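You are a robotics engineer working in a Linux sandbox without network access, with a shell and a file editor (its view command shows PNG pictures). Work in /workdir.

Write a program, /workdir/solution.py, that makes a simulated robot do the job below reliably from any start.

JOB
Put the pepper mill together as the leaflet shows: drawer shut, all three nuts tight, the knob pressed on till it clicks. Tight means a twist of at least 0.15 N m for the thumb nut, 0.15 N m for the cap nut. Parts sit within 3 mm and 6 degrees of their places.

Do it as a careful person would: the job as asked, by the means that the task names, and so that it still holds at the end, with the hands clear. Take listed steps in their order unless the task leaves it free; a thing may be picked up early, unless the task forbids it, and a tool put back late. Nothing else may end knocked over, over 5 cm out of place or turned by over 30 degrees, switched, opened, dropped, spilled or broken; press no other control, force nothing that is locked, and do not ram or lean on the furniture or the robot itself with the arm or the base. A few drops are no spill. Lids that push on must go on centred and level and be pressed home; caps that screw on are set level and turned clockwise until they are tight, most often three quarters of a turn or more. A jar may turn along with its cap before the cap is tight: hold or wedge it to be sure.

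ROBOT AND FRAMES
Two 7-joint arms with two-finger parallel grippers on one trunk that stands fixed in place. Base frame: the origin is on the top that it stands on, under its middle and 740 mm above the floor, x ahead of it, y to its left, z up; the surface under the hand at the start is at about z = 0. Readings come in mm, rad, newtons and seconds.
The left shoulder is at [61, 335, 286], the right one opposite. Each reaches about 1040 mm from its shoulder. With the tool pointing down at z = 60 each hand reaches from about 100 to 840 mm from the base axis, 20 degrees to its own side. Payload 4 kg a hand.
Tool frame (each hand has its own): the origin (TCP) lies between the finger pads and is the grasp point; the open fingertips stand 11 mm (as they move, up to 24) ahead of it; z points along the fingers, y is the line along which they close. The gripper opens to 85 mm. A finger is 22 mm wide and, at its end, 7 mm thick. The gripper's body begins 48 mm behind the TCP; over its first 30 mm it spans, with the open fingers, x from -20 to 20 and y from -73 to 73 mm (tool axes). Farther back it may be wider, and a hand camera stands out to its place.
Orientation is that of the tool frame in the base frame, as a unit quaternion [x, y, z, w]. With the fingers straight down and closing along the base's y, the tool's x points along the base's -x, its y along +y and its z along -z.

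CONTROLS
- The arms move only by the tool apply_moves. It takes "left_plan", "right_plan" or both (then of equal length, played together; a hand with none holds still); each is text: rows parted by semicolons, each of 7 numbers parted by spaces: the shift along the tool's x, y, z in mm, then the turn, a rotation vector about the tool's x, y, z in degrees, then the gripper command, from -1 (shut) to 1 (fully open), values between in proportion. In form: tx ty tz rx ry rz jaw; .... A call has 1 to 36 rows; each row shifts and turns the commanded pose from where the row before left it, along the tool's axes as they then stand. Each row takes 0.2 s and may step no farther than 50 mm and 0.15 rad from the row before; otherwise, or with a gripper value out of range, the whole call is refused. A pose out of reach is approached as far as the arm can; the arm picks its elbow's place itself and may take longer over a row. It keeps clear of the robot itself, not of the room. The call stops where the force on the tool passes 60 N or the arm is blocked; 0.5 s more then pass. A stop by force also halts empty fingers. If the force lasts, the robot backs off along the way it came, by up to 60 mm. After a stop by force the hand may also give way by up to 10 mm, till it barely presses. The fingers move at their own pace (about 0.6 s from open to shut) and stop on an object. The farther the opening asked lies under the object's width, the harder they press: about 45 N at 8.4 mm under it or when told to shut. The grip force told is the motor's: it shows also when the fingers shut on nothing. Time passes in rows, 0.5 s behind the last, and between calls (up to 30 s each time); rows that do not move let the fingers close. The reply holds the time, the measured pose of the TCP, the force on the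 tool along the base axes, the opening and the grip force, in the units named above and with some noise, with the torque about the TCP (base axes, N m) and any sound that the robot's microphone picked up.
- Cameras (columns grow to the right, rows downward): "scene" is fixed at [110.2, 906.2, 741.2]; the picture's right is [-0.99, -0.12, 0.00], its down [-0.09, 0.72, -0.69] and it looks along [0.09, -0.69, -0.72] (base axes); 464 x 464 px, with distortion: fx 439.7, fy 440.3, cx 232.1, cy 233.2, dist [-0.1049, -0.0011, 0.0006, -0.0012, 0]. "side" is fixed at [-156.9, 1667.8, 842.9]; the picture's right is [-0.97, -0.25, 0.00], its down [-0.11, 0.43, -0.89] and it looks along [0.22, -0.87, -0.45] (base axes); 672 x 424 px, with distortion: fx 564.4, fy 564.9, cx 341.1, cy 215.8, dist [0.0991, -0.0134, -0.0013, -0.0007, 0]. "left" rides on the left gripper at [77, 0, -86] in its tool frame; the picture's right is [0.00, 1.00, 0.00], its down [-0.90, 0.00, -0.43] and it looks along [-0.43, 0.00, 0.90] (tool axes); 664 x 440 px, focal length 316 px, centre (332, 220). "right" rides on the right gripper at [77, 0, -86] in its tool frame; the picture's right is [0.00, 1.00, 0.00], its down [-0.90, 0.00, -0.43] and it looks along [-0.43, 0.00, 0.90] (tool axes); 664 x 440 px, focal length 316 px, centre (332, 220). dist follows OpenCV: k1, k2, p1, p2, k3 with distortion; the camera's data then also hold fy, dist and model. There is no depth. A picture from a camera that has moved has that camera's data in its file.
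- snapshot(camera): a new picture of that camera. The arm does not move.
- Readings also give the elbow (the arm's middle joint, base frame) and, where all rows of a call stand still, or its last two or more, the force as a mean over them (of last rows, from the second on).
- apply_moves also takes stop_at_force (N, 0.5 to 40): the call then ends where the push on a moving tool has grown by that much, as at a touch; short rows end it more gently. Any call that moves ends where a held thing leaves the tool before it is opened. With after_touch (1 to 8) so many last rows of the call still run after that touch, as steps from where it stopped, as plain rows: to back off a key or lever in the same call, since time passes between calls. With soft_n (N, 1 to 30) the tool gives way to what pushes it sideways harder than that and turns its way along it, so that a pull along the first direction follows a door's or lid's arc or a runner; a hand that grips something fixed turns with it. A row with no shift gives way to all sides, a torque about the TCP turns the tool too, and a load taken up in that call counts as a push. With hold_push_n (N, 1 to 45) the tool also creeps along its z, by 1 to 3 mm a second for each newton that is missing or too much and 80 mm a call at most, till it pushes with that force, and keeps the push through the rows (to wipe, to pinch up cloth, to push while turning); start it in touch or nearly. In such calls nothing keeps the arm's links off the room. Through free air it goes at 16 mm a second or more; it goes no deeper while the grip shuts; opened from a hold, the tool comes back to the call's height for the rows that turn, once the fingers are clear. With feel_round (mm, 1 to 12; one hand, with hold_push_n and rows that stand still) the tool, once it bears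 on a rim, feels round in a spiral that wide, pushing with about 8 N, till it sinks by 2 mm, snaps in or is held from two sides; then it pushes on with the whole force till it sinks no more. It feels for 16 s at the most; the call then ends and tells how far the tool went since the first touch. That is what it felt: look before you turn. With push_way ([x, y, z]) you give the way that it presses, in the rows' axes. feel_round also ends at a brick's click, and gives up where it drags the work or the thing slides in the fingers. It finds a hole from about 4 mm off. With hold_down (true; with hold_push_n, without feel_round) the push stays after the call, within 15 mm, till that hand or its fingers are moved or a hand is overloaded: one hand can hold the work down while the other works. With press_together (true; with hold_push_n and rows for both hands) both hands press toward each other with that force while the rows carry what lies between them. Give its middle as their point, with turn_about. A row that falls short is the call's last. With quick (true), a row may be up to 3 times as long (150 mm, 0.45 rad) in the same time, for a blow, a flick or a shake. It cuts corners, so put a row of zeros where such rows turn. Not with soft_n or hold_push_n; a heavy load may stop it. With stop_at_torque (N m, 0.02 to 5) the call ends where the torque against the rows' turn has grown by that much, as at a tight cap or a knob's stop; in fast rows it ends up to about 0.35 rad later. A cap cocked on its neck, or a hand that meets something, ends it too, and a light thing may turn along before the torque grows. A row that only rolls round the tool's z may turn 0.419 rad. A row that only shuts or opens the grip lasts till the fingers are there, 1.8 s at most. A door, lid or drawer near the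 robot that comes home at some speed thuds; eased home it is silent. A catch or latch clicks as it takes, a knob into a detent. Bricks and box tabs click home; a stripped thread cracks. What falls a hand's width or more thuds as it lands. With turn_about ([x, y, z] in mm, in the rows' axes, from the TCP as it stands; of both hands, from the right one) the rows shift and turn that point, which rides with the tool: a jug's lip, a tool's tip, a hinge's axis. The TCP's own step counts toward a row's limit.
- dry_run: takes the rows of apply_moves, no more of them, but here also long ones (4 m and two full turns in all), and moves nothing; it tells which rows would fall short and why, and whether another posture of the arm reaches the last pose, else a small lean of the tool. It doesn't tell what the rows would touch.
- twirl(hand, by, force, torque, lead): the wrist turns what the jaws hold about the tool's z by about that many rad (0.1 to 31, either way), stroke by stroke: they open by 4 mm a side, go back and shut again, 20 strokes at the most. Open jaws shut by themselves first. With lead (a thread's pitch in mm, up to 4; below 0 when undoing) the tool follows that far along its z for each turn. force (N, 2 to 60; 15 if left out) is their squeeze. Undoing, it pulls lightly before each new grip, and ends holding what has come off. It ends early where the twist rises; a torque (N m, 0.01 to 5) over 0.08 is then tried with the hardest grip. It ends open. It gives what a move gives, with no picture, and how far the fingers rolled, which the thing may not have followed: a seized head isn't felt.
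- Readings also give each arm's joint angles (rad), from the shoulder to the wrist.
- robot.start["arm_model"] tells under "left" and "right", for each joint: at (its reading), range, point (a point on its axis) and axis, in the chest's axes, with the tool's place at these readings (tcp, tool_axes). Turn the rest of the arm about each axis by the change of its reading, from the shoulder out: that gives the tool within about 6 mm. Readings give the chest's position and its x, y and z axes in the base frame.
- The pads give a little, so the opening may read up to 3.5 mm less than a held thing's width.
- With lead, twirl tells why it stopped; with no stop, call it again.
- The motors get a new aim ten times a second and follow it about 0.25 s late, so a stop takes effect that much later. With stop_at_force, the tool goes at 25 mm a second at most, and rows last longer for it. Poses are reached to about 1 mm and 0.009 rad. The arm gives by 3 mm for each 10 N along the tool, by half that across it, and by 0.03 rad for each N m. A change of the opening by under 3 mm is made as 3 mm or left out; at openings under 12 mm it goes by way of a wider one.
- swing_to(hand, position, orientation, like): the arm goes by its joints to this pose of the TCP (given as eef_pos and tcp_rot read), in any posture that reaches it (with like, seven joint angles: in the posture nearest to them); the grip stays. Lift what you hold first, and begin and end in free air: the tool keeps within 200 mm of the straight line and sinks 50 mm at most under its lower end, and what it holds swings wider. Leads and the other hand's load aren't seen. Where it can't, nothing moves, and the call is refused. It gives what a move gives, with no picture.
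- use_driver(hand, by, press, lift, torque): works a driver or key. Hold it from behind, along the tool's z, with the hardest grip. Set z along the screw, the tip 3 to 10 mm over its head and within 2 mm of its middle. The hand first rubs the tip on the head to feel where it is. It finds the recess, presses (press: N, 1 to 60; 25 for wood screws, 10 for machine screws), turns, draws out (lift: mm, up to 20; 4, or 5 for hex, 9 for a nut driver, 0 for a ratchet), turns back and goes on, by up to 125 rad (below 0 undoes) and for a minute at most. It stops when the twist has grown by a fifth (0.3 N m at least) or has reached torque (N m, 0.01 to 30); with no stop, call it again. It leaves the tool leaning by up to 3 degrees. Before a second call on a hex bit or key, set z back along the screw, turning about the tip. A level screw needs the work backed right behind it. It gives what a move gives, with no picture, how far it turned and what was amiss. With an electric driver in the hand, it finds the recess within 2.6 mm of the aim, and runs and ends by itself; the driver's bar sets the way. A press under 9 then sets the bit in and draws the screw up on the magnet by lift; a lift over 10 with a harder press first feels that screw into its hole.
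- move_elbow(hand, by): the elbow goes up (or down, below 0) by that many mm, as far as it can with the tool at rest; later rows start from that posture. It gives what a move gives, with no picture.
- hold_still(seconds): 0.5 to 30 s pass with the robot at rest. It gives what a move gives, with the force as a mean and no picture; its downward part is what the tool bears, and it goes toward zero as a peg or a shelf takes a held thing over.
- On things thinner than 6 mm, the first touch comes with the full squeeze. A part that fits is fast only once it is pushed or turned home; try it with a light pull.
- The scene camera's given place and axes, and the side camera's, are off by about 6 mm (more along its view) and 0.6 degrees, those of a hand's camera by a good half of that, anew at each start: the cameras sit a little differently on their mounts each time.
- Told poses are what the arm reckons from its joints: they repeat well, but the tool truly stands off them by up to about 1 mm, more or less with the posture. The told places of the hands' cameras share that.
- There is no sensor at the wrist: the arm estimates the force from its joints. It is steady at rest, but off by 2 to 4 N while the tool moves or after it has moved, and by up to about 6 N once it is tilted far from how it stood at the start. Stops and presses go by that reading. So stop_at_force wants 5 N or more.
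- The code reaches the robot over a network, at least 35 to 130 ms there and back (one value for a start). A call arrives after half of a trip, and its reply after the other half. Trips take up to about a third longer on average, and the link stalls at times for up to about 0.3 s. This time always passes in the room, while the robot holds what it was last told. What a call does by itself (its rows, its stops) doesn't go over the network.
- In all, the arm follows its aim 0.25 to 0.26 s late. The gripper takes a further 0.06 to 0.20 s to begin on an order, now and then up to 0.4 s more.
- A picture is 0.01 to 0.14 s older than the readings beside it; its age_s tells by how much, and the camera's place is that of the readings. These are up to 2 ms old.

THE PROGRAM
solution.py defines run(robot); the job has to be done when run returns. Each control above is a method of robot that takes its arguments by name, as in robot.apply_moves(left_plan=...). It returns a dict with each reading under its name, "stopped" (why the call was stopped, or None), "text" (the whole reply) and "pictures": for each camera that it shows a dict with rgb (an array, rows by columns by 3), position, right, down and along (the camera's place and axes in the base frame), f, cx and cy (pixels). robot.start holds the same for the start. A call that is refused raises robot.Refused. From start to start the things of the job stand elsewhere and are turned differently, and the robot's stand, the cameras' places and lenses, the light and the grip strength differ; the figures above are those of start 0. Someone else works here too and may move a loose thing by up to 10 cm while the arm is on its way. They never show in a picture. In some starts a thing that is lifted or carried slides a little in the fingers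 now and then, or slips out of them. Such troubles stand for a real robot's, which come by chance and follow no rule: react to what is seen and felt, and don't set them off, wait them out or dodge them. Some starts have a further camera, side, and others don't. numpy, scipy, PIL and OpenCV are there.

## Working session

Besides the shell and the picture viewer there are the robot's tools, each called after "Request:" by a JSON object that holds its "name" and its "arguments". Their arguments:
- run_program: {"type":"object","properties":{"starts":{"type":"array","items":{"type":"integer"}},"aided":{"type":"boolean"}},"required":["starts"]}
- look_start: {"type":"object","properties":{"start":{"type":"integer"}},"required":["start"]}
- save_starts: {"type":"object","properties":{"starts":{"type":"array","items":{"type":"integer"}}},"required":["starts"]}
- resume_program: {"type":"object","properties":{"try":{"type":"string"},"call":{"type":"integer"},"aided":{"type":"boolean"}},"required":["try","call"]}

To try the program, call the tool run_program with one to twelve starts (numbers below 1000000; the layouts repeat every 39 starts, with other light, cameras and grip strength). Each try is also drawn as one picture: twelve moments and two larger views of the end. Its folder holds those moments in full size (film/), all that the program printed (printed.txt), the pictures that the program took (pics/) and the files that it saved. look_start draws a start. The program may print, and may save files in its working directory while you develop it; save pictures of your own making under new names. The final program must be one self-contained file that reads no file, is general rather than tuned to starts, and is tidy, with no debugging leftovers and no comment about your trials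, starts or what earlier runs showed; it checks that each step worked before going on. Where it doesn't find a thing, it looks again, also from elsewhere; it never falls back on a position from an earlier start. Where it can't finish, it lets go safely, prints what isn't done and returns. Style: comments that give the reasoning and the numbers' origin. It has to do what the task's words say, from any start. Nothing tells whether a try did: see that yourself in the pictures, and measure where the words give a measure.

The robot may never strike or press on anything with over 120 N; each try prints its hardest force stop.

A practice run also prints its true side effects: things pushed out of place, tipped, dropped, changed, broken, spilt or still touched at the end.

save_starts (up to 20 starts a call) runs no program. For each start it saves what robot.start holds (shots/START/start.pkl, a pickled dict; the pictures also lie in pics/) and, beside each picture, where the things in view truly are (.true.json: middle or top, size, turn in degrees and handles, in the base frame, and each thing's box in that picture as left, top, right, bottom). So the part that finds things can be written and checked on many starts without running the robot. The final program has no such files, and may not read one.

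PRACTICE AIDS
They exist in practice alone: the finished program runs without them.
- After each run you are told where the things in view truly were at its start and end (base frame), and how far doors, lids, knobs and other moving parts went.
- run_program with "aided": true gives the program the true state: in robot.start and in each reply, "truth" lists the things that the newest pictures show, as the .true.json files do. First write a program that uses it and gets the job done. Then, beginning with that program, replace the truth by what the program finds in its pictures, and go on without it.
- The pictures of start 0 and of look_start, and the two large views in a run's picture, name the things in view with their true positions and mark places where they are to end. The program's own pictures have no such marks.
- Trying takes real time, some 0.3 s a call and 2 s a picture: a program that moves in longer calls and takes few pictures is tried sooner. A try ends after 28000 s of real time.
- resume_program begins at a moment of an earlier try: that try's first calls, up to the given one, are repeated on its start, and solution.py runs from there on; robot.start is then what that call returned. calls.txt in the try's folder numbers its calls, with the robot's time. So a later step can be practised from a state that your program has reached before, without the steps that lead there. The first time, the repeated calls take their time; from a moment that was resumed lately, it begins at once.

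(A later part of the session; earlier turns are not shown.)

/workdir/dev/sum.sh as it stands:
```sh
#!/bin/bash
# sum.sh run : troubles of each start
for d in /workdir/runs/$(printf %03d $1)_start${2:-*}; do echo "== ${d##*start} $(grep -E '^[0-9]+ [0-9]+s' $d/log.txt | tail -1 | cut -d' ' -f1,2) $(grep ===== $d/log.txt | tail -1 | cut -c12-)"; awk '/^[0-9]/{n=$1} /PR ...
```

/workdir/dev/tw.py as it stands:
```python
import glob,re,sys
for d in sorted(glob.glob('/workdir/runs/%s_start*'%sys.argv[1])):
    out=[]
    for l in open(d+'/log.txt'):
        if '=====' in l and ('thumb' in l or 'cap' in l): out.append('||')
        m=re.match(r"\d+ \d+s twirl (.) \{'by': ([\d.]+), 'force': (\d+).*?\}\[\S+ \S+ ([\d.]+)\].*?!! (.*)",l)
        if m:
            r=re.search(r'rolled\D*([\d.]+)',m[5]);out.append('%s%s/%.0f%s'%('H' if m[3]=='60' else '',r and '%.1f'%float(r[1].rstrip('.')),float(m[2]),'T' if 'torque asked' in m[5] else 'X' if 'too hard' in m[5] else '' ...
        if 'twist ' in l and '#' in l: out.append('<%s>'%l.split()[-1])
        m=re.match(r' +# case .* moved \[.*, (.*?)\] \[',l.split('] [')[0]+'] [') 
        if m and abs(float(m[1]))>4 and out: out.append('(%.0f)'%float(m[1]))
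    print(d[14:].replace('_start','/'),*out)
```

Request:
{"name": "run_program", "arguments": {"starts": [53,66,68,70,77,79,80,81,85,42,44,49], "aided": true}}

```text
start 53: the program ran to its end; ended at 1631 s after 628 calls; force stops 0; side effects: none; picture: runs/015_start53/film.png
truly, at the start (base frame, mm): mill case middle [225.0, -91.0, 61.0], turned 82.0 degrees; mill drawer middle [202.0, 112.0, 20.0], turned -129.0 degrees; ring burr middle [493.0, -403.0, 11.0], turned 66.0 degrees; burr shaft middle [342.0, -389.0, 46.0], turned -156.0 degrees; hopper middle [195.0, -229.0, 15.0], turned -82.0 degrees; bridge bar middle [493.0, 202.0, 5.0], turned 36.0 degrees; spacer sleeve middle [344.0, 71.0, 9.0], turned 26.0 degrees; crank middle [319.0, -306.0, 12.0], turned 94.0 degrees; thumb nut middle [226.0, 328.0, 7.0], turned -149.0 degrees; thumb nut middle [344.0, 128.0, 7.0], turned -137.0 degrees; cap nut middle [374.0, -102.0, 10.0], turned -104.0 degrees; wooden knob middle [331.0, -38.0, 15.0], turned 128.0 degrees; leaflet middle [560.0, -99.0, 133.0], turned -91.0 degrees
truly, at the end (base frame, mm): mill case middle [239.0, -89.0, 61.0], turned 52.0 degrees; mill drawer middle [256.0, -102.0, 30.0], turned 51.0 degrees; ring burr middle [239.0, -89.0, 69.0], turned 163.0 degrees; burr shaft middle [239.0, -88.0, 102.0], turned -50.0 degrees; hopper middle [239.0, -89.0, 85.0], turned -135.0 degrees; bridge bar middle [239.0, -89.0, 105.0], turned 52.0 degrees; spacer sleeve middle [239.0, -88.0, 119.0], turned 79.0 degrees; crank middle [261.0, -62.0, 139.0], turned 49.0 degrees; thumb nut middle [267.0, -52.0, 117.0], turned -155.0 degrees; thumb nut middle [211.0, -125.0, 117.0], turned 8.0 degrees; cap nut middle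 [239.0, -87.0, 148.0], turned 55.0 degrees; wooden knob middle [283.0, -35.0, 151.0], turned 104.0 degrees
fit_knob: the knob has slid in the fingers

start 66: the program ran to its end; ended at 567 s after 284 calls; force stops 0; side effects: none; picture: runs/015_start66/film.png
truly, at the start (base frame, mm): mill case middle [253.0, 108.0, 61.0], turned 135.0 degrees; mill drawer middle [428.0, 290.0, 20.0], turned -135.0 degrees; ring burr middle [-33.0, -106.0, 11.0], turned -20.0 degrees; burr shaft middle [272.0, -25.0, 46.0], turned 137.0 degrees; hopper middle [2.0, 167.0, 15.0], turned 125.0 degrees; bridge bar middle [345.0, 200.0, 5.0], turned -21.0 degrees; spacer sleeve middle [262.0, 260.0, 9.0], turned -89.0 degrees; crank middle [124.0, 178.0, 12.0], turned 53.0 degrees; thumb nut middle [312.0, 293.0, 7.0], turned 5.0 degrees; thumb nut middle [381.0, 382.0, 7.0], turned 12.0 degrees; cap nut middle [225.0, -82.0, 10.0], turned -51.0 degrees; wooden knob middle [187.0, -122.0, 15.0], turned 84.0 degrees; leaflet middle [514.0, 11.0, 133.0], turned -135.0 degrees
truly, at the end (base frame, mm): mill case middle [253.0, 108.0, 61.0], turned 135.0 degrees; mill drawer middle [268.0, 123.0, 30.0], turned 135.0 degrees; ring burr middle [-33.0, -106.0, 11.0], turned -20.0 degrees; burr shaft middle [272.0, -25.0, 46.0], turned 137.0 degrees; hopper middle [2.0, 167.0, 15.0], turned 125.0 degrees; bridge bar middle [225.0, 325.0, 5.0], turned 30.0 degrees; spacer sleeve middle [262.0, 260.0, 9.0], turned -89.0 degrees; crank middle [124.0, 178.0, 12.0], turned 53.0 degrees; thumb nut middle [312.0, 293.0, 7.0], turned 5.0 degrees; thumb nut middle [381.0, 382.0, 7.0], turned 12.0 degrees; cap nut middle [225.0, -82.0, 10.0], turned -51.0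 degrees; wooden knob middle [187.0, -122.0, 15.0], turned 84.0 degrees
stack: the ring burr is not where it was
stack: how the ring burr lies is not to be made out
stack: how the ring burr lies is not to be made out
Stopping, as 10 tries at stack have failed. Not done: ring burr, shaft, hopper, bridge, thumb nut 1, thumb nut 2, spacer, crank, cap nut, knob

start 68: the program ran to its end; ended at 1868 s after 736 calls; force stops 0; side effects: none; picture: runs/015_start68/film.png
truly, at the start (base frame, mm): mill case middle [191.0, -91.0, 61.0], turned -80.0 degrees; mill drawer middle [327.0, 228.0, 20.0], turned -141.0 degrees; ring burr middle [362.0, -152.0, 11.0], turned -162.0 degrees; burr shaft middle [111.0, -211.0, 46.0], turned -146.0 degrees; hopper middle [530.0, -223.0, 15.0], turned 158.0 degrees; bridge bar middle [303.0, 401.0, 5.0], turned -12.0 degrees; spacer sleeve middle [336.0, -1.0, 9.0], turned 123.0 degrees; crank middle [458.0, -39.0, 12.0], turned -73.0 degrees; thumb nut middle [178.0, 143.0, 7.0], turned 96.0 degrees; thumb nut middle [373.0, 39.0, 7.0], turned -5.0 degrees; cap nut middle [421.0, -148.0, 10.0], turned 110.0 degrees; wooden knob middle [334.0, -62.0, 15.0], turned 81.0 degrees; leaflet middle [614.0, 86.0, 133.0], turned -90.0 degrees
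truly, at the end (base frame, mm): mill case middle [210.0, -29.0, 61.0], turned -51.0 degrees; mill drawer middle [193.0, -43.0, 30.0], turned -51.0 degrees; ring burr middle [209.0, -28.0, 69.0], turned -77.0 degrees; burr shaft middle [210.0, -29.0, 102.0], turned 119.0 degrees; hopper middle [210.0, -28.0, 85.0], turned -103.0 degrees; bridge bar middle [210.0, -29.0, 105.0], turned -51.0 degrees; spacer sleeve middle [210.0, -30.0, 119.0], turned 63.0 degrees; crank middle [232.0, -57.0, 139.0], turned -51.0 degrees; thumb nut middle [181.0, 7.0, 117.0], turned 42.0 degrees; thumb nut middle [238.0, -65.0, 117.0], turned 47.0 degrees; cap nut middle [211.0, -31.0, 148.0], turned 38.0 degrees; wooden knob middle [253.0, -84.0, 151.0], turned 59.0 degrees
slide_drawer: the drawer has slipped out of the left hand
thumb_nuts: the thumb nut 1 is not where it was
fit_cap: the cap nut has slipped out of the left hand

start 70: the program ran to its end; ended at 1898 s after 845 calls; force stops 0; side effects: none; picture: runs/015_start70/film.png
truly, at the start (base frame, mm): mill case middle [201.0, -185.0, 61.0], turned -4.0 degrees; mill drawer middle [178.0, 38.0, 20.0], turned -157.0 degrees; ring burr middle [217.0, -481.0, 11.0], turned 179.0 degrees; burr shaft middle [72.0, -134.0, 46.0], turned -117.0 degrees; hopper middle [307.0, -339.0, 15.0], turned -64.0 degrees; bridge bar middle [316.0, 131.0, 5.0], turned -120.0 degrees; spacer sleeve middle [221.0, 208.0, 9.0], turned 5.0 degrees; crank middle [152.0, -377.0, 12.0], turned -101.0 degrees; thumb nut middle [320.0, 35.0, 7.0], turned -99.0 degrees; thumb nut middle [318.0, -41.0, 7.0], turned 18.0 degrees; cap nut middle [274.0, -456.0, 10.0], turned -1.0 degrees; wooden knob middle [-48.0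, -317.0, 15.0], turned 100.0 degrees; leaflet middle [486.0, -266.0, 133.0], turned -92.0 degrees
truly, at the end (base frame, mm): mill case middle [211.0, -30.0, 61.0], turned -4.0 degrees; mill drawer middle [209.0, -51.0, 30.0], turned -4.0 degrees; ring burr middle [210.0, -30.0, 69.0], turned -82.0 degrees; burr shaft middle [211.0, -30.0, 102.0], turned -15.0 degrees; hopper middle [211.0, -30.0, 85.0], turned 5.0 degrees; bridge bar middle [210.0, -30.0, 105.0], turned 176.0 degrees; spacer sleeve middle [211.0, -30.0, 119.0], turned -75.0 degrees; crank middle [245.0, -33.0, 139.0], turned -5.0 degrees; thumb nut middle [257.0, -33.0, 117.0], turned -103.0 degrees; thumb nut middle [165.0, -27.0, 117.0], turned -60.0 degrees; cap nut middle [212.0, -30.0, 148.0], turned 59.0 degrees; wooden knob middle [280.0, -36.0, 152.0], turned -34.0 degrees; leaflet middle [486.0, -266.0, 133.0], turned -92.0 degrees
make_room: the drawer is not where it was
make_room: the drawer has slipped out of the right hand
stack: the ring burr has slid in the fingers

start 77: the program ran to its end; ended at 2134 s after 867 calls; force stops 0; side effects: none; picture: runs/015_start77/film.png
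truly, at the start (base frame, mm): mill case middle [352.0, -72.0, 61.0], turned -91.0 degrees; mill drawer middle [285.0, 210.0, 20.0], turned -18.0 degrees; ring burr middle [221.0, 13.0, 11.0], turned -33.0 degrees; burr shaft middle [432.0, -308.0, 46.0], turned -86.0 degrees; hopper middle [328.0, -288.0, 15.0], turned 88.0 degrees; bridge bar middle [480.0, 115.0, 5.0], turned -102.0 degrees; spacer sleeve middle [166.0, 283.0, 9.0], turned -150.0 degrees; crank middle [190.0, -229.0, 12.0], turned 10.0 degrees; thumb nut middle [396.0, 205.0, 7.0], turned 103.0 degrees; thumb nut middle [349.0, 84.0, 7.0], turned 109.0 degrees; cap nut middle [450.0, -106.0, 10.0], turned 164.0 degrees; wooden knob middle [213.0, -417.0, 15.0], turned 148.0 degrees; leaflet middle [625.0, -98.0, 133.0], turned -89.0 degrees
truly, at the end (base frame, mm): mill case middle [353.0, -74.0, 61.0], turned -91.0 degrees; mill drawer middle [331.0, -73.0, 30.0], turned -91.0 degrees; ring burr middle [353.0, -73.0, 69.0], turned -69.0 degrees; burr shaft middle [352.0, -74.0, 102.0], turned -10.0 degrees; hopper middle [352.0, -73.0, 85.0], turned 162.0 degrees; bridge bar middle [353.0, -73.0, 105.0], turned -91.0 degrees; spacer sleeve middle [352.0, -75.0, 119.0], turned 151.0 degrees; crank middle [351.0, -108.0, 139.0], turned -91.0 degrees; thumb nut middle [354.0, -28.0, 117.0], turned 82.0 degrees; cap nut middle [352.0, -75.0, 148.0], turned -47.0 degrees; wooden knob middle [350.0, -143.0, 151.0], turned 147.0 degrees
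stack: the ring burr has slipped out of the left hand
stack: the shaft has slid in the fingers
thumb_nuts: the thumb nut 2 has slipped out of the left hand
solution.py:1625: UserWarning: Gimbal lock detected. Setting third angle to zero since it is not possible to uniquely determine all angles.
  sight_load(hand, hand.look())

start 79: the program ran to its end; ended at 2018 s after 740 calls; force stops 0; side effects: none; picture: runs/015_start79/film.png
truly, at the start (base frame, mm): mill case middle [93.0, -130.0, 61.0], turned 81.0 degrees; mill drawer middle [276.0, 316.0, 20.0], turned -79.0 degrees; ring burr middle [248.0, 35.0, 11.0], turned 69.0 degrees; burr shaft middle [282.0, 144.0, 46.0], turned -112.0 degrees; hopper middle [231.0, -198.0, 15.0], turned 173.0 degrees; bridge bar middle [438.0, 344.0, 5.0], turned -7.0 degrees; spacer sleeve middle [309.0, 215.0, 9.0], turned 76.0 degrees; crank middle [138.0, 17.0, 12.0], turned -123.0 degrees; thumb nut middle [416.0, 432.0, 7.0], turned 78.0 degrees; thumb nut middle [137.0, 128.0, 7.0], turned -12.0 degrees; cap nut middle [366.0, -107.0, 10.0], turned 163.0 degrees; wooden knob middle [228.0, -68.0, 15.0], turned -73.0 degrees; leaflet middle [547.0, 21.0, 133.0], turned -91.0 degrees
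truly, at the end (base frame, mm): mill case middle [330.0, -90.0, 61.0], turned 167.0 degrees; mill drawer middle [334.0, -69.0, 30.0], turned 167.0 degrees; ring burr middle [330.0, -90.0, 69.0], turned -52.0 degrees; burr shaft middle [329.0, -90.0, 102.0], turned -111.0 degrees; hopper middle [330.0, -89.0, 85.0], turned -125.0 degrees; bridge bar middle [330.0, -90.0, 105.0], turned -13.0 degrees; spacer sleeve middle [328.0, -90.0, 119.0], turned 48.0 degrees; crank middle [295.0, -82.0, 139.0], turned 168.0 degrees; thumb nut middle [375.0, -100.0, 117.0], turned -50.0 degrees; thumb nut middle [285.0, -79.0, 117.0], turned -70.0 degrees; cap nut middle [327.0, -89.0, 148.0], turned 123.0 degrees; wooden knob middle [260.0, -75.0, 151.0], turned -66.0 degrees
slide_drawer: the drawer or a neighbour of it has been moved

start 80: the program ran to its end; ended at 2014 s after 746 calls; force stops 0; side effects: none; picture: runs/015_start80/film.png
truly, at the start (base frame, mm): mill case middle [235.0, -81.0, 61.0], turned 28.0 degrees; mill drawer middle [174.0, 106.0, 20.0], turned 10.0 degrees; ring burr middle [399.0, -295.0, 11.0], turned 142.0 degrees; burr shaft middle [351.0, -207.0, 46.0], turned 18.0 degrees; hopper middle [86.0, -129.0, 15.0], turned -80.0 degrees; bridge bar middle [391.0, 158.0, 5.0], turned 124.0 degrees; spacer sleeve middle [270.0, 200.0, 9.0], turned -94.0 degrees; crank middle [286.0, -416.0, 12.0], turned 106.0 degrees; thumb nut middle [84.0, 227.0, 7.0], turned -27.0 degrees; thumb nut middle [301.0, 96.0, 7.0], turned 8.0 degrees; cap nut middle [176.0, -447.0, 10.0], turned -153.0 degrees; wooden knob middle [31.0, -229.0, 15.0], turned -82.0 degrees; leaflet middle [566.0, -127.0, 133.0], turned -92.0 degrees
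truly, at the end (base frame, mm): mill case middle [234.0, -80.0, 61.0], turned 26.0 degrees; mill drawer middle [242.0, -100.0, 30.0], turned 26.0 degrees; ring burr middle [234.0, -80.0, 69.0], turned -132.0 degrees; burr shaft middle [234.0, -80.0, 102.0], turned 14.0 degrees; hopper middle [235.0, -80.0, 85.0], turned -25.0 degrees; bridge bar middle [233.0, -80.0, 105.0], turned 26.0 degrees; spacer sleeve middle [234.0, -80.0, 119.0], turned -143.0 degrees; crank middle [265.0, -66.0, 140.0], turned 24.0 degrees; thumb nut middle [192.0, -100.0, 117.0], turned -118.0 degrees; thumb nut middle [275.0, -60.0, 117.0], turned 35.0 degrees; cap nut middle [234.0, -80.0, 148.0], turned -156.0 degrees; wooden knob middle [296.0, -52.0, 152.0], turned -55.0 degrees
stack: the ring burr is not where it was

start 81: the program ran to its end; ended at 1822 s after 696 calls; force stops 0; side effects: none; picture: runs/015_start81/film.png
truly, at the start (base frame, mm): mill case middle [295.0, -141.0, 61.0], turned 74.0 degrees; mill drawer middle [185.0, 103.0, 20.0], turned -162.0 degrees; ring burr middle [177.0, -99.0, 11.0], turned 25.0 degrees; burr shaft middle [257.0, -289.0, 46.0], turned -1.0 degrees; hopper middle [269.0, -406.0, 15.0], turned 72.0 degrees; bridge bar middle [469.0, 160.0, 5.0], turned -8.0 degrees; spacer sleeve middle [187.0, -158.0, 9.0], turned -35.0 degrees; crank middle [159.0, -483.0, 12.0], turned -43.0 degrees; thumb nut middle [474.0, 81.0, 7.0], turned -144.0 degrees; thumb nut middle [79.0, 101.0, 7.0], turned 110.0 degrees; cap nut middle [131.0, -198.0, 10.0], turned -104.0 degrees; wooden knob middle [280.0, -534.0, 15.0], turned 149.0 degrees; leaflet middle [516.0, -212.0, 133.0], turned -88.0 degrees
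truly, at the end (base frame, mm): mill case middle [300.0, -88.0, 61.0], turned 13.0 degrees; mill drawer middle [306.0, -109.0, 30.0], turned 13.0 degrees; ring burr middle [300.0, -88.0, 69.0], turned -6.0 degrees; burr shaft middle [300.0, -88.0, 102.0], turned 93.0 degrees; hopper middle [301.0, -88.0, 85.0], turned 145.0 degrees; bridge bar middle [300.0, -89.0, 105.0], turned 13.0 degrees; spacer sleeve middle [301.0, -88.0, 119.0], turned -9.0 degrees; crank middle [334.0, -80.0, 139.0], turned 13.0 degrees; thumb nut middle [345.0, -78.0, 117.0], turned -127.0 degrees; thumb nut middle [255.0, -98.0, 117.0], turned -49.0 degrees; cap nut middle [301.0, -88.0, 148.0], turned -149.0 degrees; wooden knob middle [368.0, -73.0, 152.0], turned -153.0 degrees

start 85: the program ran to its end; ended at 1731 s after 706 calls; force stops 0; side effects: none; picture: runs/015_start85/film.png
truly, at the start (base frame, mm): mill case middle [287.0, -242.0, 61.0], turned 139.0 degrees; mill drawer middle [304.0, -58.0, 20.0], turned -86.0 degrees; ring burr middle [227.0, -391.0, 11.0], turned -105.0 degrees; burr shaft middle [188.0, -554.0, 46.0], turned -32.0 degrees; hopper middle [347.0, -418.0, 15.0], turned 158.0 degrees; bridge bar middle [142.0, 136.0, 5.0], turned 71.0 degrees; spacer sleeve middle [143.0, 44.0, 9.0], turned -101.0 degrees; crank middle [460.0, -524.0, 12.0], turned 4.0 degrees; thumb nut middle [348.0, 40.0, 7.0], turned 125.0 degrees; thumb nut middle [190.0, -128.0, 7.0], turned 92.0 degrees; cap nut middle [102.0, -452.0, 10.0], turned 105.0 degrees; wooden knob middle [367.0, -534.0, 15.0], turned 76.0 degrees; leaflet middle [563.0, -197.0, 133.0], turned -91.0 degrees
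truly, at the end (base frame, mm): mill case middle [359.0, -238.0, 61.0], turned -164.0 degrees; mill drawer middle [353.0, -217.0, 30.0], turned -164.0 degrees; ring burr middle [360.0, -238.0, 69.0], turned -20.0 degrees; burr shaft middle [359.0, -238.0, 102.0], turned 95.0 degrees; hopper middle [360.0, -238.0, 85.0], turned -171.0 degrees; bridge bar middle [360.0, -238.0, 105.0], turned 16.0 degrees; spacer sleeve middle [359.0, -238.0, 119.0], turned -144.0 degrees; crank middle [326.0, -246.0, 139.0], turned -166.0 degrees; thumb nut middle [404.0, -225.0, 117.0], turned -47.0 degrees; thumb nut middle [315.0, -251.0, 117.0], turned -154.0 degrees; cap nut middle [358.0, -238.0, 148.0], turned 168.0 degrees; wooden knob middle [292.0, -255.0, 151.0], turned 138.0 degrees
stack: the bridge has slipped out of the right hand

start 42: the program ran to its end; ended at 1693 s after 921 calls; force stops 0; side effects: none; picture: runs/015_start42/film.png
truly, at the start (base frame, mm): mill case middle [295.0, -141.0, 61.0], turned 74.0 degrees; mill drawer middle [185.0, 103.0, 20.0], turned -162.0 degrees; ring burr middle [177.0, -99.0, 11.0], turned 25.0 degrees; burr shaft middle [257.0, -289.0, 46.0], turned -1.0 degrees; hopper middle [269.0, -406.0, 15.0], turned 72.0 degrees; bridge bar middle [469.0, 160.0, 5.0], turned -8.0 degrees; spacer sleeve middle [187.0, -158.0, 9.0], turned -35.0 degrees; crank middle [159.0, -483.0, 12.0], turned -43.0 degrees; thumb nut middle [474.0, 81.0, 7.0], turned -144.0 degrees; thumb nut middle [79.0, 101.0, 7.0], turned 110.0 degrees; cap nut middle [131.0, -198.0, 10.0], turned -104.0 degrees; wooden knob middle [280.0, -534.0, 15.0], turned 149.0 degrees; leaflet middle [516.0, -212.0, 133.0], turned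 -88.0 degrees
truly, at the end (base frame, mm): mill case middle [295.0, -141.0, 61.0], turned 74.0 degrees; mill drawer middle [288.0, 186.0, 20.0], turned -25.0 degrees; ring burr middle [177.0, -99.0, 11.0], turned 25.0 degrees; burr shaft middle [257.0, -289.0, 46.0], turned -1.0 degrees; hopper middle [159.0, -435.0, 15.0], turned 61.0 degrees; bridge bar middle [383.0, 102.0, 5.0], turned 113.0 degrees; spacer sleeve middle [315.0, 59.0, 9.0], turned -13.0 degrees; crank middle [157.0, -485.0, 12.0], turned -40.0 degrees; thumb nut middle [474.0, 81.0, 7.0], turned -144.0 degrees; thumb nut middle [79.0, 101.0, 7.0], turned 110.0 degrees; cap nut middle [190.0, 240.0, 11.0], turned -29.0 degrees; wooden knob middle [375.0, 2.0, 15.0], turned -97.0 degrees; leaflet middle [516.0, -212.0, 133.0], turned -88.0 degrees
topple: the knob has slipped out of the right hand
solution.py:1625: UserWarning: Gimbal lock detected. Setting third angle to zero since it is not possible to uniquely determine all angles.
  sight_load(hand, hand.look())
topple: still lying
topple: the spacer has slipped out of the left hand

start 44: the program ran to its end; ended at 593 s after 284 calls; force stops 0; side effects: none; picture: runs/015_start44/film.png
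truly, at the start (base frame, mm): mill case middle [373.0, -164.0, 61.0], turned -83.0 degrees; mill drawer middle [218.0, 227.0, 20.0], turned -8.0 degrees; ring burr middle [512.0, -437.0, 11.0], turned -135.0 degrees; burr shaft middle [197.0, -77.0, 46.0], turned -53.0 degrees; hopper middle [202.0, -257.0, 15.0], turned 49.0 degrees; bridge bar middle [480.0, -162.0, 5.0], turned -92.0 degrees; spacer sleeve middle [376.0, -64.0, 9.0], turned 25.0 degrees; crank middle [303.0, -473.0, 12.0], turned 59.0 degrees; thumb nut middle [461.0, 164.0, 7.0], turned -162.0 degrees; thumb nut middle [303.0, 207.0, 7.0], turned 179.0 degrees; cap nut middle [323.0, -270.0, 10.0], turned 138.0 degrees; wooden knob middle [146.0, -455.0, 15.0], turned -124.0 degrees; leaflet middle [621.0, -78.0, 133.0], turned -93.0 degrees
truly, at the end (base frame, mm): mill case middle [373.0, -164.0, 61.0], turned -83.0 degrees; mill drawer middle [218.0, 227.0, 20.0], turned -8.0 degrees; ring burr middle [469.0, 26.0, 11.0], turned -125.0 degrees; burr shaft middle [175.0, 0.0, 46.0], turned -14.0 degrees; hopper middle [194.0, -251.0, 15.0], turned 46.0 degrees; bridge bar middle [480.0, -162.0, 5.0], turned -92.0 degrees; spacer sleeve middle [325.0, -25.0, 9.0], turned -164.0 degrees; crank middle [390.0, -409.0, 12.0], turned 59.0 degrees; thumb nut middle [461.0, 164.0, 7.0], turned -162.0 degrees; thumb nut middle [386.0, 161.0, 11.0], turned 170.0 degrees; cap nut middle [323.0, -270.0, 10.0], turned 138.0 degrees; wooden knob middle [215.0, -406.0, 15.0], turned -162.0 degrees
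topple: the thumb nut 2 has slipped out of the left hand
topple: the crank has slipped out of the right hand
topple: the knob has slipped out of the left hand

start 49: the program ran to its end; ended at 1011 s after 561 calls; force stops 0; side effects: none; picture: runs/015_start49/film.png
truly, at the start (base frame, mm): mill case middle [302.0, -60.0, 61.0], turned 72.0 degrees; mill drawer middle [235.0, 128.0, 20.0], turned 160.0 degrees; ring burr middle [103.0, -51.0, 11.0], turned -4.0 degrees; burr shaft middle [51.0, -223.0, 46.0], turned -164.0 degrees; hopper middle [195.0, -304.0, 15.0], turned -1.0 degrees; bridge bar middle [170.0, 283.0, 5.0], turned 98.0 degrees; spacer sleeve middle [103.0, 196.0, 9.0], turned 178.0 degrees; crank middle [332.0, -210.0, 12.0], turned 167.0 degrees; thumb nut middle [354.0, 117.0, 7.0], turned 122.0 degrees; thumb nut middle [351.0, 259.0, 7.0], turned 76.0 degrees; cap nut middle [161.0, -25.0, 10.0], turned -96.0 degrees; wooden knob middle [333.0, -318.0, 15.0], turned 180.0 degrees; leaflet middle [525.0, -31.0, 133.0], turned -91.0 degrees
truly, at the end (base frame, mm): mill case middle [302.0, -60.0, 61.0], turned 72.0 degrees; mill drawer middle [235.0, 128.0, 20.0], turned 160.0 degrees; ring burr middle [91.0, -43.0, 20.0], turned -56.0 degrees; burr shaft middle [51.0, -223.0, 46.0], turned -164.0 degrees; hopper middle [126.0, -151.0, 15.0], turned -97.0 degrees; bridge bar middle [170.0, 283.0, 5.0], turned 98.0 degrees; spacer sleeve middle [103.0, 196.0, 9.0], turned 178.0 degrees; crank middle [204.0, -323.0, 12.0], turned -59.0 degrees; thumb nut middle [75.0, 125.0, 7.0], turned -134.0 degrees; thumb nut middle [351.0, 259.0, 7.0], turned 76.0 degrees; cap nut middle [177.0, -227.0, 10.0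], turned 152.0 degrees; wooden knob middle [137.0, -309.0, 15.0], turned 100.0 degrees
topple: the cap nut has slipped out of the right hand
topple: the knob has slipped out of the left hand
topple: the hopper has slipped out of the left hand
```

```bash
cd /workdir && python3 dev/tw.py 015; N=30 dev/sum.sh 15; grep -h '# tip' runs/015*/log.txt
```

```text
015/42 ||
015/44 ||
015/49 || ||
015/53 || 17.6/31 15.6/16 <0.02> 17.5/31 17.5/24 <0.16> 5.5/7X <0.17> 1.2/1 <0.11> H5.5/6 <0.31> 8.5/8 <0.12> H5.5/6 <0.21> H5.5/6 <0.2> H5.5/6 <0.24> || 17.6/31 17.6/24 <0.0> 3.3/6X <0.22>
015/66
015/68 || 17.6/31 15.6/16 <0.0> 17.5/31 17.5/24 <0.0> 6.8/7 <0.1> H5.5/6 <0.09> H5.5/6 <0.17> H5.5/6 <-0.04> H5.5/6 8.5/8 <0.16> H5.5/6 <0.1> H5.5/6 <0.06> H5.5/6 <-0.06> H5.5/6 || 17.8/31 17.8/24 <-0.01> 2.8/6X <-0.01> 3.3/3 <0.19> H5.5/6 <0.3>
015/70 || 17.6/31 15.6/16 <0.0> <-0.12> 17.8/31 17.8/24 <-0.02> 3.0/6T <0.2> 0.2/3T <0.23> 5.1/8T <0.26> || 17.8/31 17.8/24 <0.02> 3.0/6T <0.2> 0.3/3T <0.12> 0.2/3T <0.23>
015/77 || 17.3/31 15.9/16 <-0.01> <0.14> 17.6/31 17.6/24 <-0.01> 4.8/6X <0.12> 1.6/2 <0.25> 8.5/8 <0.09> H5.5/6 <0.08> H5.5/6 <0.03> H5.5/6 <0.19> H5.5/6 || 17.5/31 17.5/24 <0.0> 6.1/7X <0.13> H5.5/6 <0.12> H5.5/6 <0.14> H5.5/6 <-0.03> H5.5/6
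015/79 || 17.5/31 15.7/16 <0.0> 17.8/31 17.8/24 <0.01> 6.1/6 <0.04> H5.5/6 <0.14> H5.5/6 <0.03> H5.5/6 <0.12> H5.5/6 8.5/8 <0.07> H5.5/6 <0.13> H5.5/6 <0.15> H5.5/6 <0.08> H5.5/6 || 17.5/31 17.5/24 <0.01> 6.8/7 <0.14> H5.5/6 <0.1> H5.5/6 <0.13> H5.5/6 <0.17> H5.5/6
015/80 || 17.6/31 15.6/16 <-0.01> 17.6/31 17.6/24 <0.0> 6.4/6 <0.09> H5.5/6 <0.13> H5.5/6 <0.16> H5.5/6 <0.19> H5.5/6 8.5/8 <0.07> H5.5/6 <0.02> H5.5/6 <0.04> H5.5/6 <0.07> H5.5/6 || 17.5/31 17.5/24 <-0.01> 6.8/7 <0.09> H5.5/6 <0.13> H5.5/6 <0.07> H5.5/6 <0.18> H5.5/6
015/81 || 17.5/31 15.7/16 <-0.04> 17.5/31 17.5/24 <0.02> 5.1/7X <0.15> 1.7/2 <0.17> H5.5/6 <0.12> H5.5/6 <0.13> H5.5/6 <0.05> H5.5/6 8.5/8 <0.11> H5.5/6 <0.19> H5.5/6 <0.18> H5.5/6 <0.12> H5.5/6 || 18.0/31 18.0/24 <0.0> 2.5/6X <0.24>
015/85 || 18.0/31 15.2/15 <-0.01> 18.0/31 17.8/24 <0.06> 5.9/6 <0.18> H5.5/6 <0.18> H5.5/6 <0.22> 8.5/8 <0.28> || 18.0/31 18.0/24 <0.0> 4.4/6X <0.24>
== 42 919 1693s topple drawer []
  60 DROP knob
  62 topple: the knob has slipped out of the right hand
  74 SETTLE knob 0.96 lean 180 [-0.8, 0.2, 0.0] 180
  106 SETTLE knob 0.8 lean 90 [-0.3, -0.3, 0.1] 90
  134 SETTLE knob 0.93 lean 90 [-0.4, -0.3, -0.1] 90
  161 SETTLE knob 0.91 lean 90 [-0.6, 0.1, -0.1] 90
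  194 SETTLE knob 0.96 lean 0 [-0.4, -0.3, -0.1] 0
  194 topple: still lying
  194 DROP done knob [-0.4, -0.3, -0.1] 0
  210 DROP spacer
  212 topple: the spacer has slipped out of the left hand
  225 SETTLE spacer 0.98 lean 90 [-1.3, 0.5, -0.1] 90
  252 SETTLE spacer 0.96 lean 90 [-1.7, -0.6, -0.3] 90
  263 topple: the fingers did not close on the spacer as they should
  274 SETTLE spacer 0.98 lean 90 [-0.9, 0.5, -0.3] 90
  301 SETTLE spacer 0.92 lean 90 [-1.0, -0.2, -0.2] 90
  321 DROP done spacer [-0.4, -0.8, -0.5] 0
  328 topple: the bridge is not where it was
  346 heard: thud | 
  346 topple: the bridge has slipped out of the left hand
  356 SETTLE bridge 0.97 lean 0 [-1.1, 0.0, -0.4] 180
  367 REFUSED swing_to it found no way there; nothing moved
  369 DROP bridge
  370 heard: thud
  371 topple: the bridge has slipped out of the right hand
  382 SETTLE bridge 0.99 lean 0 [-0.6, 0.0, 0.2] 180
  382 DROP done bridge [-0.6, 0.0, 0.2] 180
  396 DROP hopper
  398 topple: the hopper has slipped out of the left hand
  410 SETTLE hopper 0.83 lean 0 [-0.1, 1.0, -0.0] 0
== 44 284 593s topple spacer []
  58 DROP thumb nut 2
  60 topple: the thumb nut 2 has slipped out of the left hand
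  73 SETTLE thumb nut 2 0.97 lean 0 [0.4, -0.4, -0.0] 0
  73 DROP done thumb nut 2 [0.4, -0.4, -0.0] 0
  88 DROP crank
  89 heard: thud
  90 topple: the crank has slipped out of the right hand
  100 SETTLE crank 0.93 lean 0 [0.1, 0.4, 0.4] 0
  100 DROP done crank [0.1, 0.4, 0.4] 0
  115 DROP knob
  117 topple: the knob has slipped out of the left hand
  128 SETTLE knob 0.96 lean 0 [-0.1, 0.7, -0.1] 0
  128 DROP done knob [-0.1, 0.7, -0.1] 0
  142 DROP ring burr
  144 topple: the ring burr has slipped out of the right hand
  156 SETTLE ring burr 0.78 lean 0 [-0.6, 0.1, 0.0] 0
  156 DROP done ring burr [-0.6, 0.1, 0.0] 0
  169 DROP shaft
  170 heard: thud
  171 topple: the shaft has slipped out of the left hand
  182 SETTLE shaft 0.84 lean 97 [0.3, 0.4, -0.4] 97
  212 SETTLE shaft 0.84 lean 0 [-0.3, -0.0, -0.5] 0
  212 DROP done shaft [-0.3, -0.0, -0.5] 0
  223 topple: the fingers did not close on the spacer as they should
  234 SETTLE spacer 0.99 lean 0 [0.1, -0.2, -0.5] 0
  247 DROP spacer
  249 topple: the spacer has slipped out of the right hand
  262 SETTLE spacer 0.94 lean 90 [0.0, -0.4, -0.1] 90
  283 DROP done spacer [-0.3, -0.4, -0.5] 0
== 49 561 1011s topple ring burr []
  62 DROP cap nut
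  64 topple: the cap nut has slipped out of the right hand
  75 SETTLE cap nut 0.91 lean 0 [-0.4, 0.3, -0.6] 0
  75 DROP done cap nut [-0.4, 0.3, -0.6] 0
  89 DROP knob
  91 topple: the knob has slipped out of the left hand
  105 SETTLE knob 0.87 lean 90 [0.6, 0.1, -0.1] 90
  138 SETTLE knob 0.96 lean 0 [0.4, -0.4, -0.1] 0
  138 DROP done knob [0.4, -0.4, -0.1] 0
  153 DROP hopper
  155 topple: the hopper has slipped out of the left hand
  165 SETTLE hopper 0.85 lean 0 [-1.5, -0.5, 0.2] 0
  165 DROP done hopper [-1.5, -0.5, 0.2] 0
  178 DROP crank
  179 heard: thud
  180 topple: the crank has slipped out of the left hand
  190 SETTLE crank 0.85 lean 90 [0.0, -0.5, -0.4] 90
  197 topple: the crank or a neighbour of it has been moved
  207 topple: the crank has slipped out of the left hand
  217 SETTLE crank 0.87 lean 90 [0.7, -0.4, 0.0] 90
  241 topple: the crank is not where it was
  252 SETTLE crank 0.97 lean 0 [0.2, -0.1, 0.2] 0
  252 DROP done crank [0.2, -0.1, 0.2] 0
  267 DROP thumb nut 2
  269 topple: the thumb nut 2 has slipped out of the right hand
  284 SETTLE thumb nut 2 0.99 lean 0 [0.1, 0.1, 0.0] 0
  284 DROP done thumb nut 2 [0.1, 0.1, 0.0] 0
  298 DROP ring burr
  300 topple: the ring burr has slipped out of the right hand
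  317 SETTLE ring burr 0.43 lean 90 [2.9, -3.5, -0.1] 90
== 53 628 1631s shut_drawer
  577 fit_knob: the knob has slid in the fingers
== 66 284 567s stack ring burr
  8 BAD spot ring burr [623.5, 859.7, -0.0] 0 0
  101 stack: the ring burr is not where it was
  117 BAD spot ring burr [643.9, 899.4, 8.9] 0 0
  123 SETTLE ring burr 0.28 lean 90 [644.7, 900.9, 8.9] 0
  123 stack: how the ring burr lies is not to be made out
  132 BAD spot ring burr [645.6, 898.6, 8.9] 0 0
  139 SETTLE ring burr 0.38 lean 0 [649.1, 895.9, 0.0] 0
  139 stack: how the ring burr lies is not to be made out
  151 BAD spot ring burr [645.6, 899.4, 8.9] 0 0
  160 SETTLE ring burr 0.65 lean 90 [647.2, 898.7, 8.9] 0
  164 stack: the ring burr is not where it was
  174 BAD spot ring burr [645.7, 899.3, 8.9] 0 0
  178 stack: the ring burr is not where it was
  185 BAD spot ring burr [717.3, 895.5, 8.9] 0 0
  189 stack: the ring burr is not where it was
  202 BAD spot ring burr [646.0, 898.9, 8.9] 0 0
  210 SETTLE ring burr 0.34 lean 180 [646.7, 900.5, -0.0] 0
  210 stack: how the ring burr lies is not to be made out
  222 BAD spot ring burr [644.1, 900.8, 8.9] 0 0
  230 SETTLE ring burr 0.53 lean 0 [644.7, 903.8, 0.0] 0
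  235 stack: the ring burr is not where it was
  248 BAD spot ring burr [646.5, 899.8, 8.9] 0 0
  257 SETTLE ring burr 0.5 lean 90 [646.9, 903.1, 8.9] 0
  261 stack: the ring burr is not where it was
  274 BAD spot ring burr [645.7, 898.7, 8.9] 0 0
  282 SETTLE ring burr 0.26 lean 180 [642.3, 898.9, 0.0] 0
  282 stack: how the ring burr lies is not to be made out
  282 Stopping, as 10 tries at stack have failed. Not done: ring burr, shaft, hopper, bridge, thumb nut 1, thumb nut 2, spacer, cr
== 68 736 1868s shut_drawer
  99 slide_drawer: the drawer has slipped out of the left hand
  112 SETTLE drawer 0.79 lean 0 [0.5, 0.1, -0.2] 0
  271 thumb_nuts: the thumb nut 1 is not where it was
  567 fit_cap: the cap nut has slipped out of the left hand
  580 SETTLE cap nut 0.62 lean 0 [0.5, 1.5, -0.6] 0
== 70 842 1898s shut_drawer
  60 make_room: the drawer is not where it was
  77 make_room: the drawer has slipped out of the right hand
  88 SETTLE drawer 0.82 lean 0 [0.5, 0.1, -0.0] 0
  220 stack: the ring burr has slid in the fingers
  389 thumb_nuts: the fingers met something on their way to the thumb nut 2
  398 SETTLE thumb nut 2 0.99 lean 0 [-0.6, 0.2, 0.0] 0
  587 SETTLE crank 0.92 lean 0 [0.2, -0.3, 0.2] 0
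  753 REFUSED swing_to it found no way there; nothing moved
  753 fit_knob: no clear way for the left hand
  760 REFUSED swing_to it found no way there; nothing moved
  760 fit_knob: no clear way for the left hand
  784 REFUSED swing_to it found no way there; nothing moved
  803 SETTLE knob 0.95 lean 0 [0.4, 0.1, -0.0] 0
== 77 847 2134s shut_drawer
  88 stack: the ring burr has slipped out of the left hand
  99 SETTLE ring burr 0.9 lean 0 [0.1, 0.5, -0.0] 0
  142 stack: the shaft has slid in the fingers
  291 heard: thud | 
  291 thumb_nuts: the thumb nut 2 has slipped out of the left hand
  304 SETTLE thumb nut 2 0.89 lean 180 [-0.2, 0.1, -0.2] 180
  344 SETTLE thumb nut 2 0.88 lean 90 [-0.2, -0.1, -0.1] 90
  373 SETTLE thumb nut 2 0.9 lean 90 [0.0, -0.2, -0.2] 90
  400 SETTLE thumb nut 2 0.88 lean 90 [0.3, 0.3, -0.1] 90
  432 SETTLE thumb nut 2 0.99 lean 0 [-0.3, 0.4, 0.0] 0
  569 stack: the spacer or a neighbour of it has been moved
  569 REFUSED swing_to it found no way there; nothing moved
  569 REFUSED swing_to it found no way there; nothing moved
  569 REFUSED swing_to it found no way there; nothing moved
  569 REFUSED swing_to it found no way there; nothing moved
  569 REFUSED swing_to it found no way there; nothing moved
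  569 stack: no clear way for the right hand
  569 REFUSED swing_to it found no way there; nothing moved
  569 REFUSED swing_to it found no way there; nothing moved
  569 REFUSED swing_to it found no way there; nothing moved
  569 REFUSED swing_to it found no way there; nothing moved
  569 REFUSED swing_to it found no way there; nothing moved
  569 stack: no clear way for the right hand
  569 REFUSED swing_to it found no way there; nothing moved
  569 REFUSED swing_to it found no way there; nothing moved
  569 REFUSED swing_to it found no way there; nothing moved
  569 REFUSED swing_to it found no way there; nothing moved
  569 REFUSED swing_to it found no way there; nothing moved
  569 stack: no clear way for the right hand
  569 REFUSED swing_to it found no way there; nothing moved
== 79 740 2018s shut_drawer
  96 slide_drawer: the drawer or a neighbour of it has been moved
  125 SETTLE drawer 0.8 lean 0 [-0.3, -0.1, -0.3] 0
  704 SETTLE knob 0.98 lean 0 [-0.8, -1.1, -0.1] 0
== 80 746 2014s shut_drawer
  104 stack: the ring burr is not where it was
  289 SETTLE thumb nut 2 0.99 lean 0 [-0.7, 0.1, -0.0] 0
  556 SETTLE cap nut 0.8 lean 0 [0.1, 0.7, -0.7] 0
== 81 696 1822s shut_drawer
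  303 SETTLE thumb nut 2 0.98 lean 0 [-0.1, -0.1, 0.1] 0
== 85 706 1731s shut_drawer
  150 SETTLE ring burr 0.68 lean 0 [0.4, -0.0, 0.1] 0
  234 stack: the bridge has slipped out of the right hand
  245 SETTLE bridge 0.88 lean 0 [0.6, -0.2, 0.1] 0
  520 SETTLE cap nut 0.87 lean 0 [0.1, -0.1, -0.6] 0
   # tip [0.2, -0.2, 136.0] off [0.2, -0.2, 0.0]
   # tip [69.29, 0.39, 149.0] off [-0.0, -0.6, 0.0]
   # tip [68.67, -2.37, 149.0] off [-0.6, -0.4, 0.0]
   # tip [68.68, -2.13, 149.0] off [-0.6, -0.4, 0.0]
   # tip [0.8, 0.8, 136.0] off [0.8, 0.8, 0.0]
   # tip [0.8, 0.6, 136.0] off [0.8, 0.6, 0.0]
   # tip [69.5, -0.05, 149.0] off [0.2, -0.2, 0.0]
   # tip [70.1, -0.28, 149.0] off [0.8, 0.2, 0.0]
   # tip [-0.0, -1.8, 136.0] off [-0.0, -1.8, 0.0]
   # tip [34.71, -61.9, 149.0] off [0.2, -1.8, 0.0]
   # tip [68.7, 0.01, 149.0] off [-0.6, 0.2, 0.0]
   # tip [69.1, -0.04, 149.0] off [-0.2, -0.2, 0.0]
   # tip [68.7, -0.11, 149.0] off [-0.6, -0.0, 0.0]
   # tip [-0.6, 1.4, 136.0] off [-0.6, 1.4, 0.0]
   # tip [65.3, 22.57, 149.0] off [-1.0, 2.4, 0.0]
   # tip [69.1, -0.39, 149.0] off [-0.2, -1.0, 0.0]
   # tip [2.4, -1.8, 136.0] off [2.4, -1.8, 0.0]
   # tip [63.98, -33.58, 149.0] off [2.6, -1.4, 0.0]
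   # tip [70.29, 0.44, 149.0] off [1.0, -0.4, 0.0]
   # tip [-0.2, -0.2, 136.0] off [-0.2, -0.2, 0.0]
   # tip [68.7, -0.38, 149.0] off [-0.6, -0.2, 0.0]
   # tip [68.3, -0.87, 149.0] off [-1.0, -0.8, 0.0]
   # tip [1.2, 1.0, 136.0] off [1.2, 1.0, 0.0]
   # tip [59.54, 36.86, 149.0] off [0.6, 0.4, 0.0]
   # tip [68.5, 0.23, 149.0] off [-0.8, -0.0, 0.0]
   # tip [-0.4, -2.2, 136.0] off [-0.4, -2.2, 0.0]
   # tip [17.52, -68.54, 149.0] off [-0.4, -1.6, 0.0]
   # tip [69.1, -1.16, 149.0] off [-0.2, -0.6, 0.0]
```

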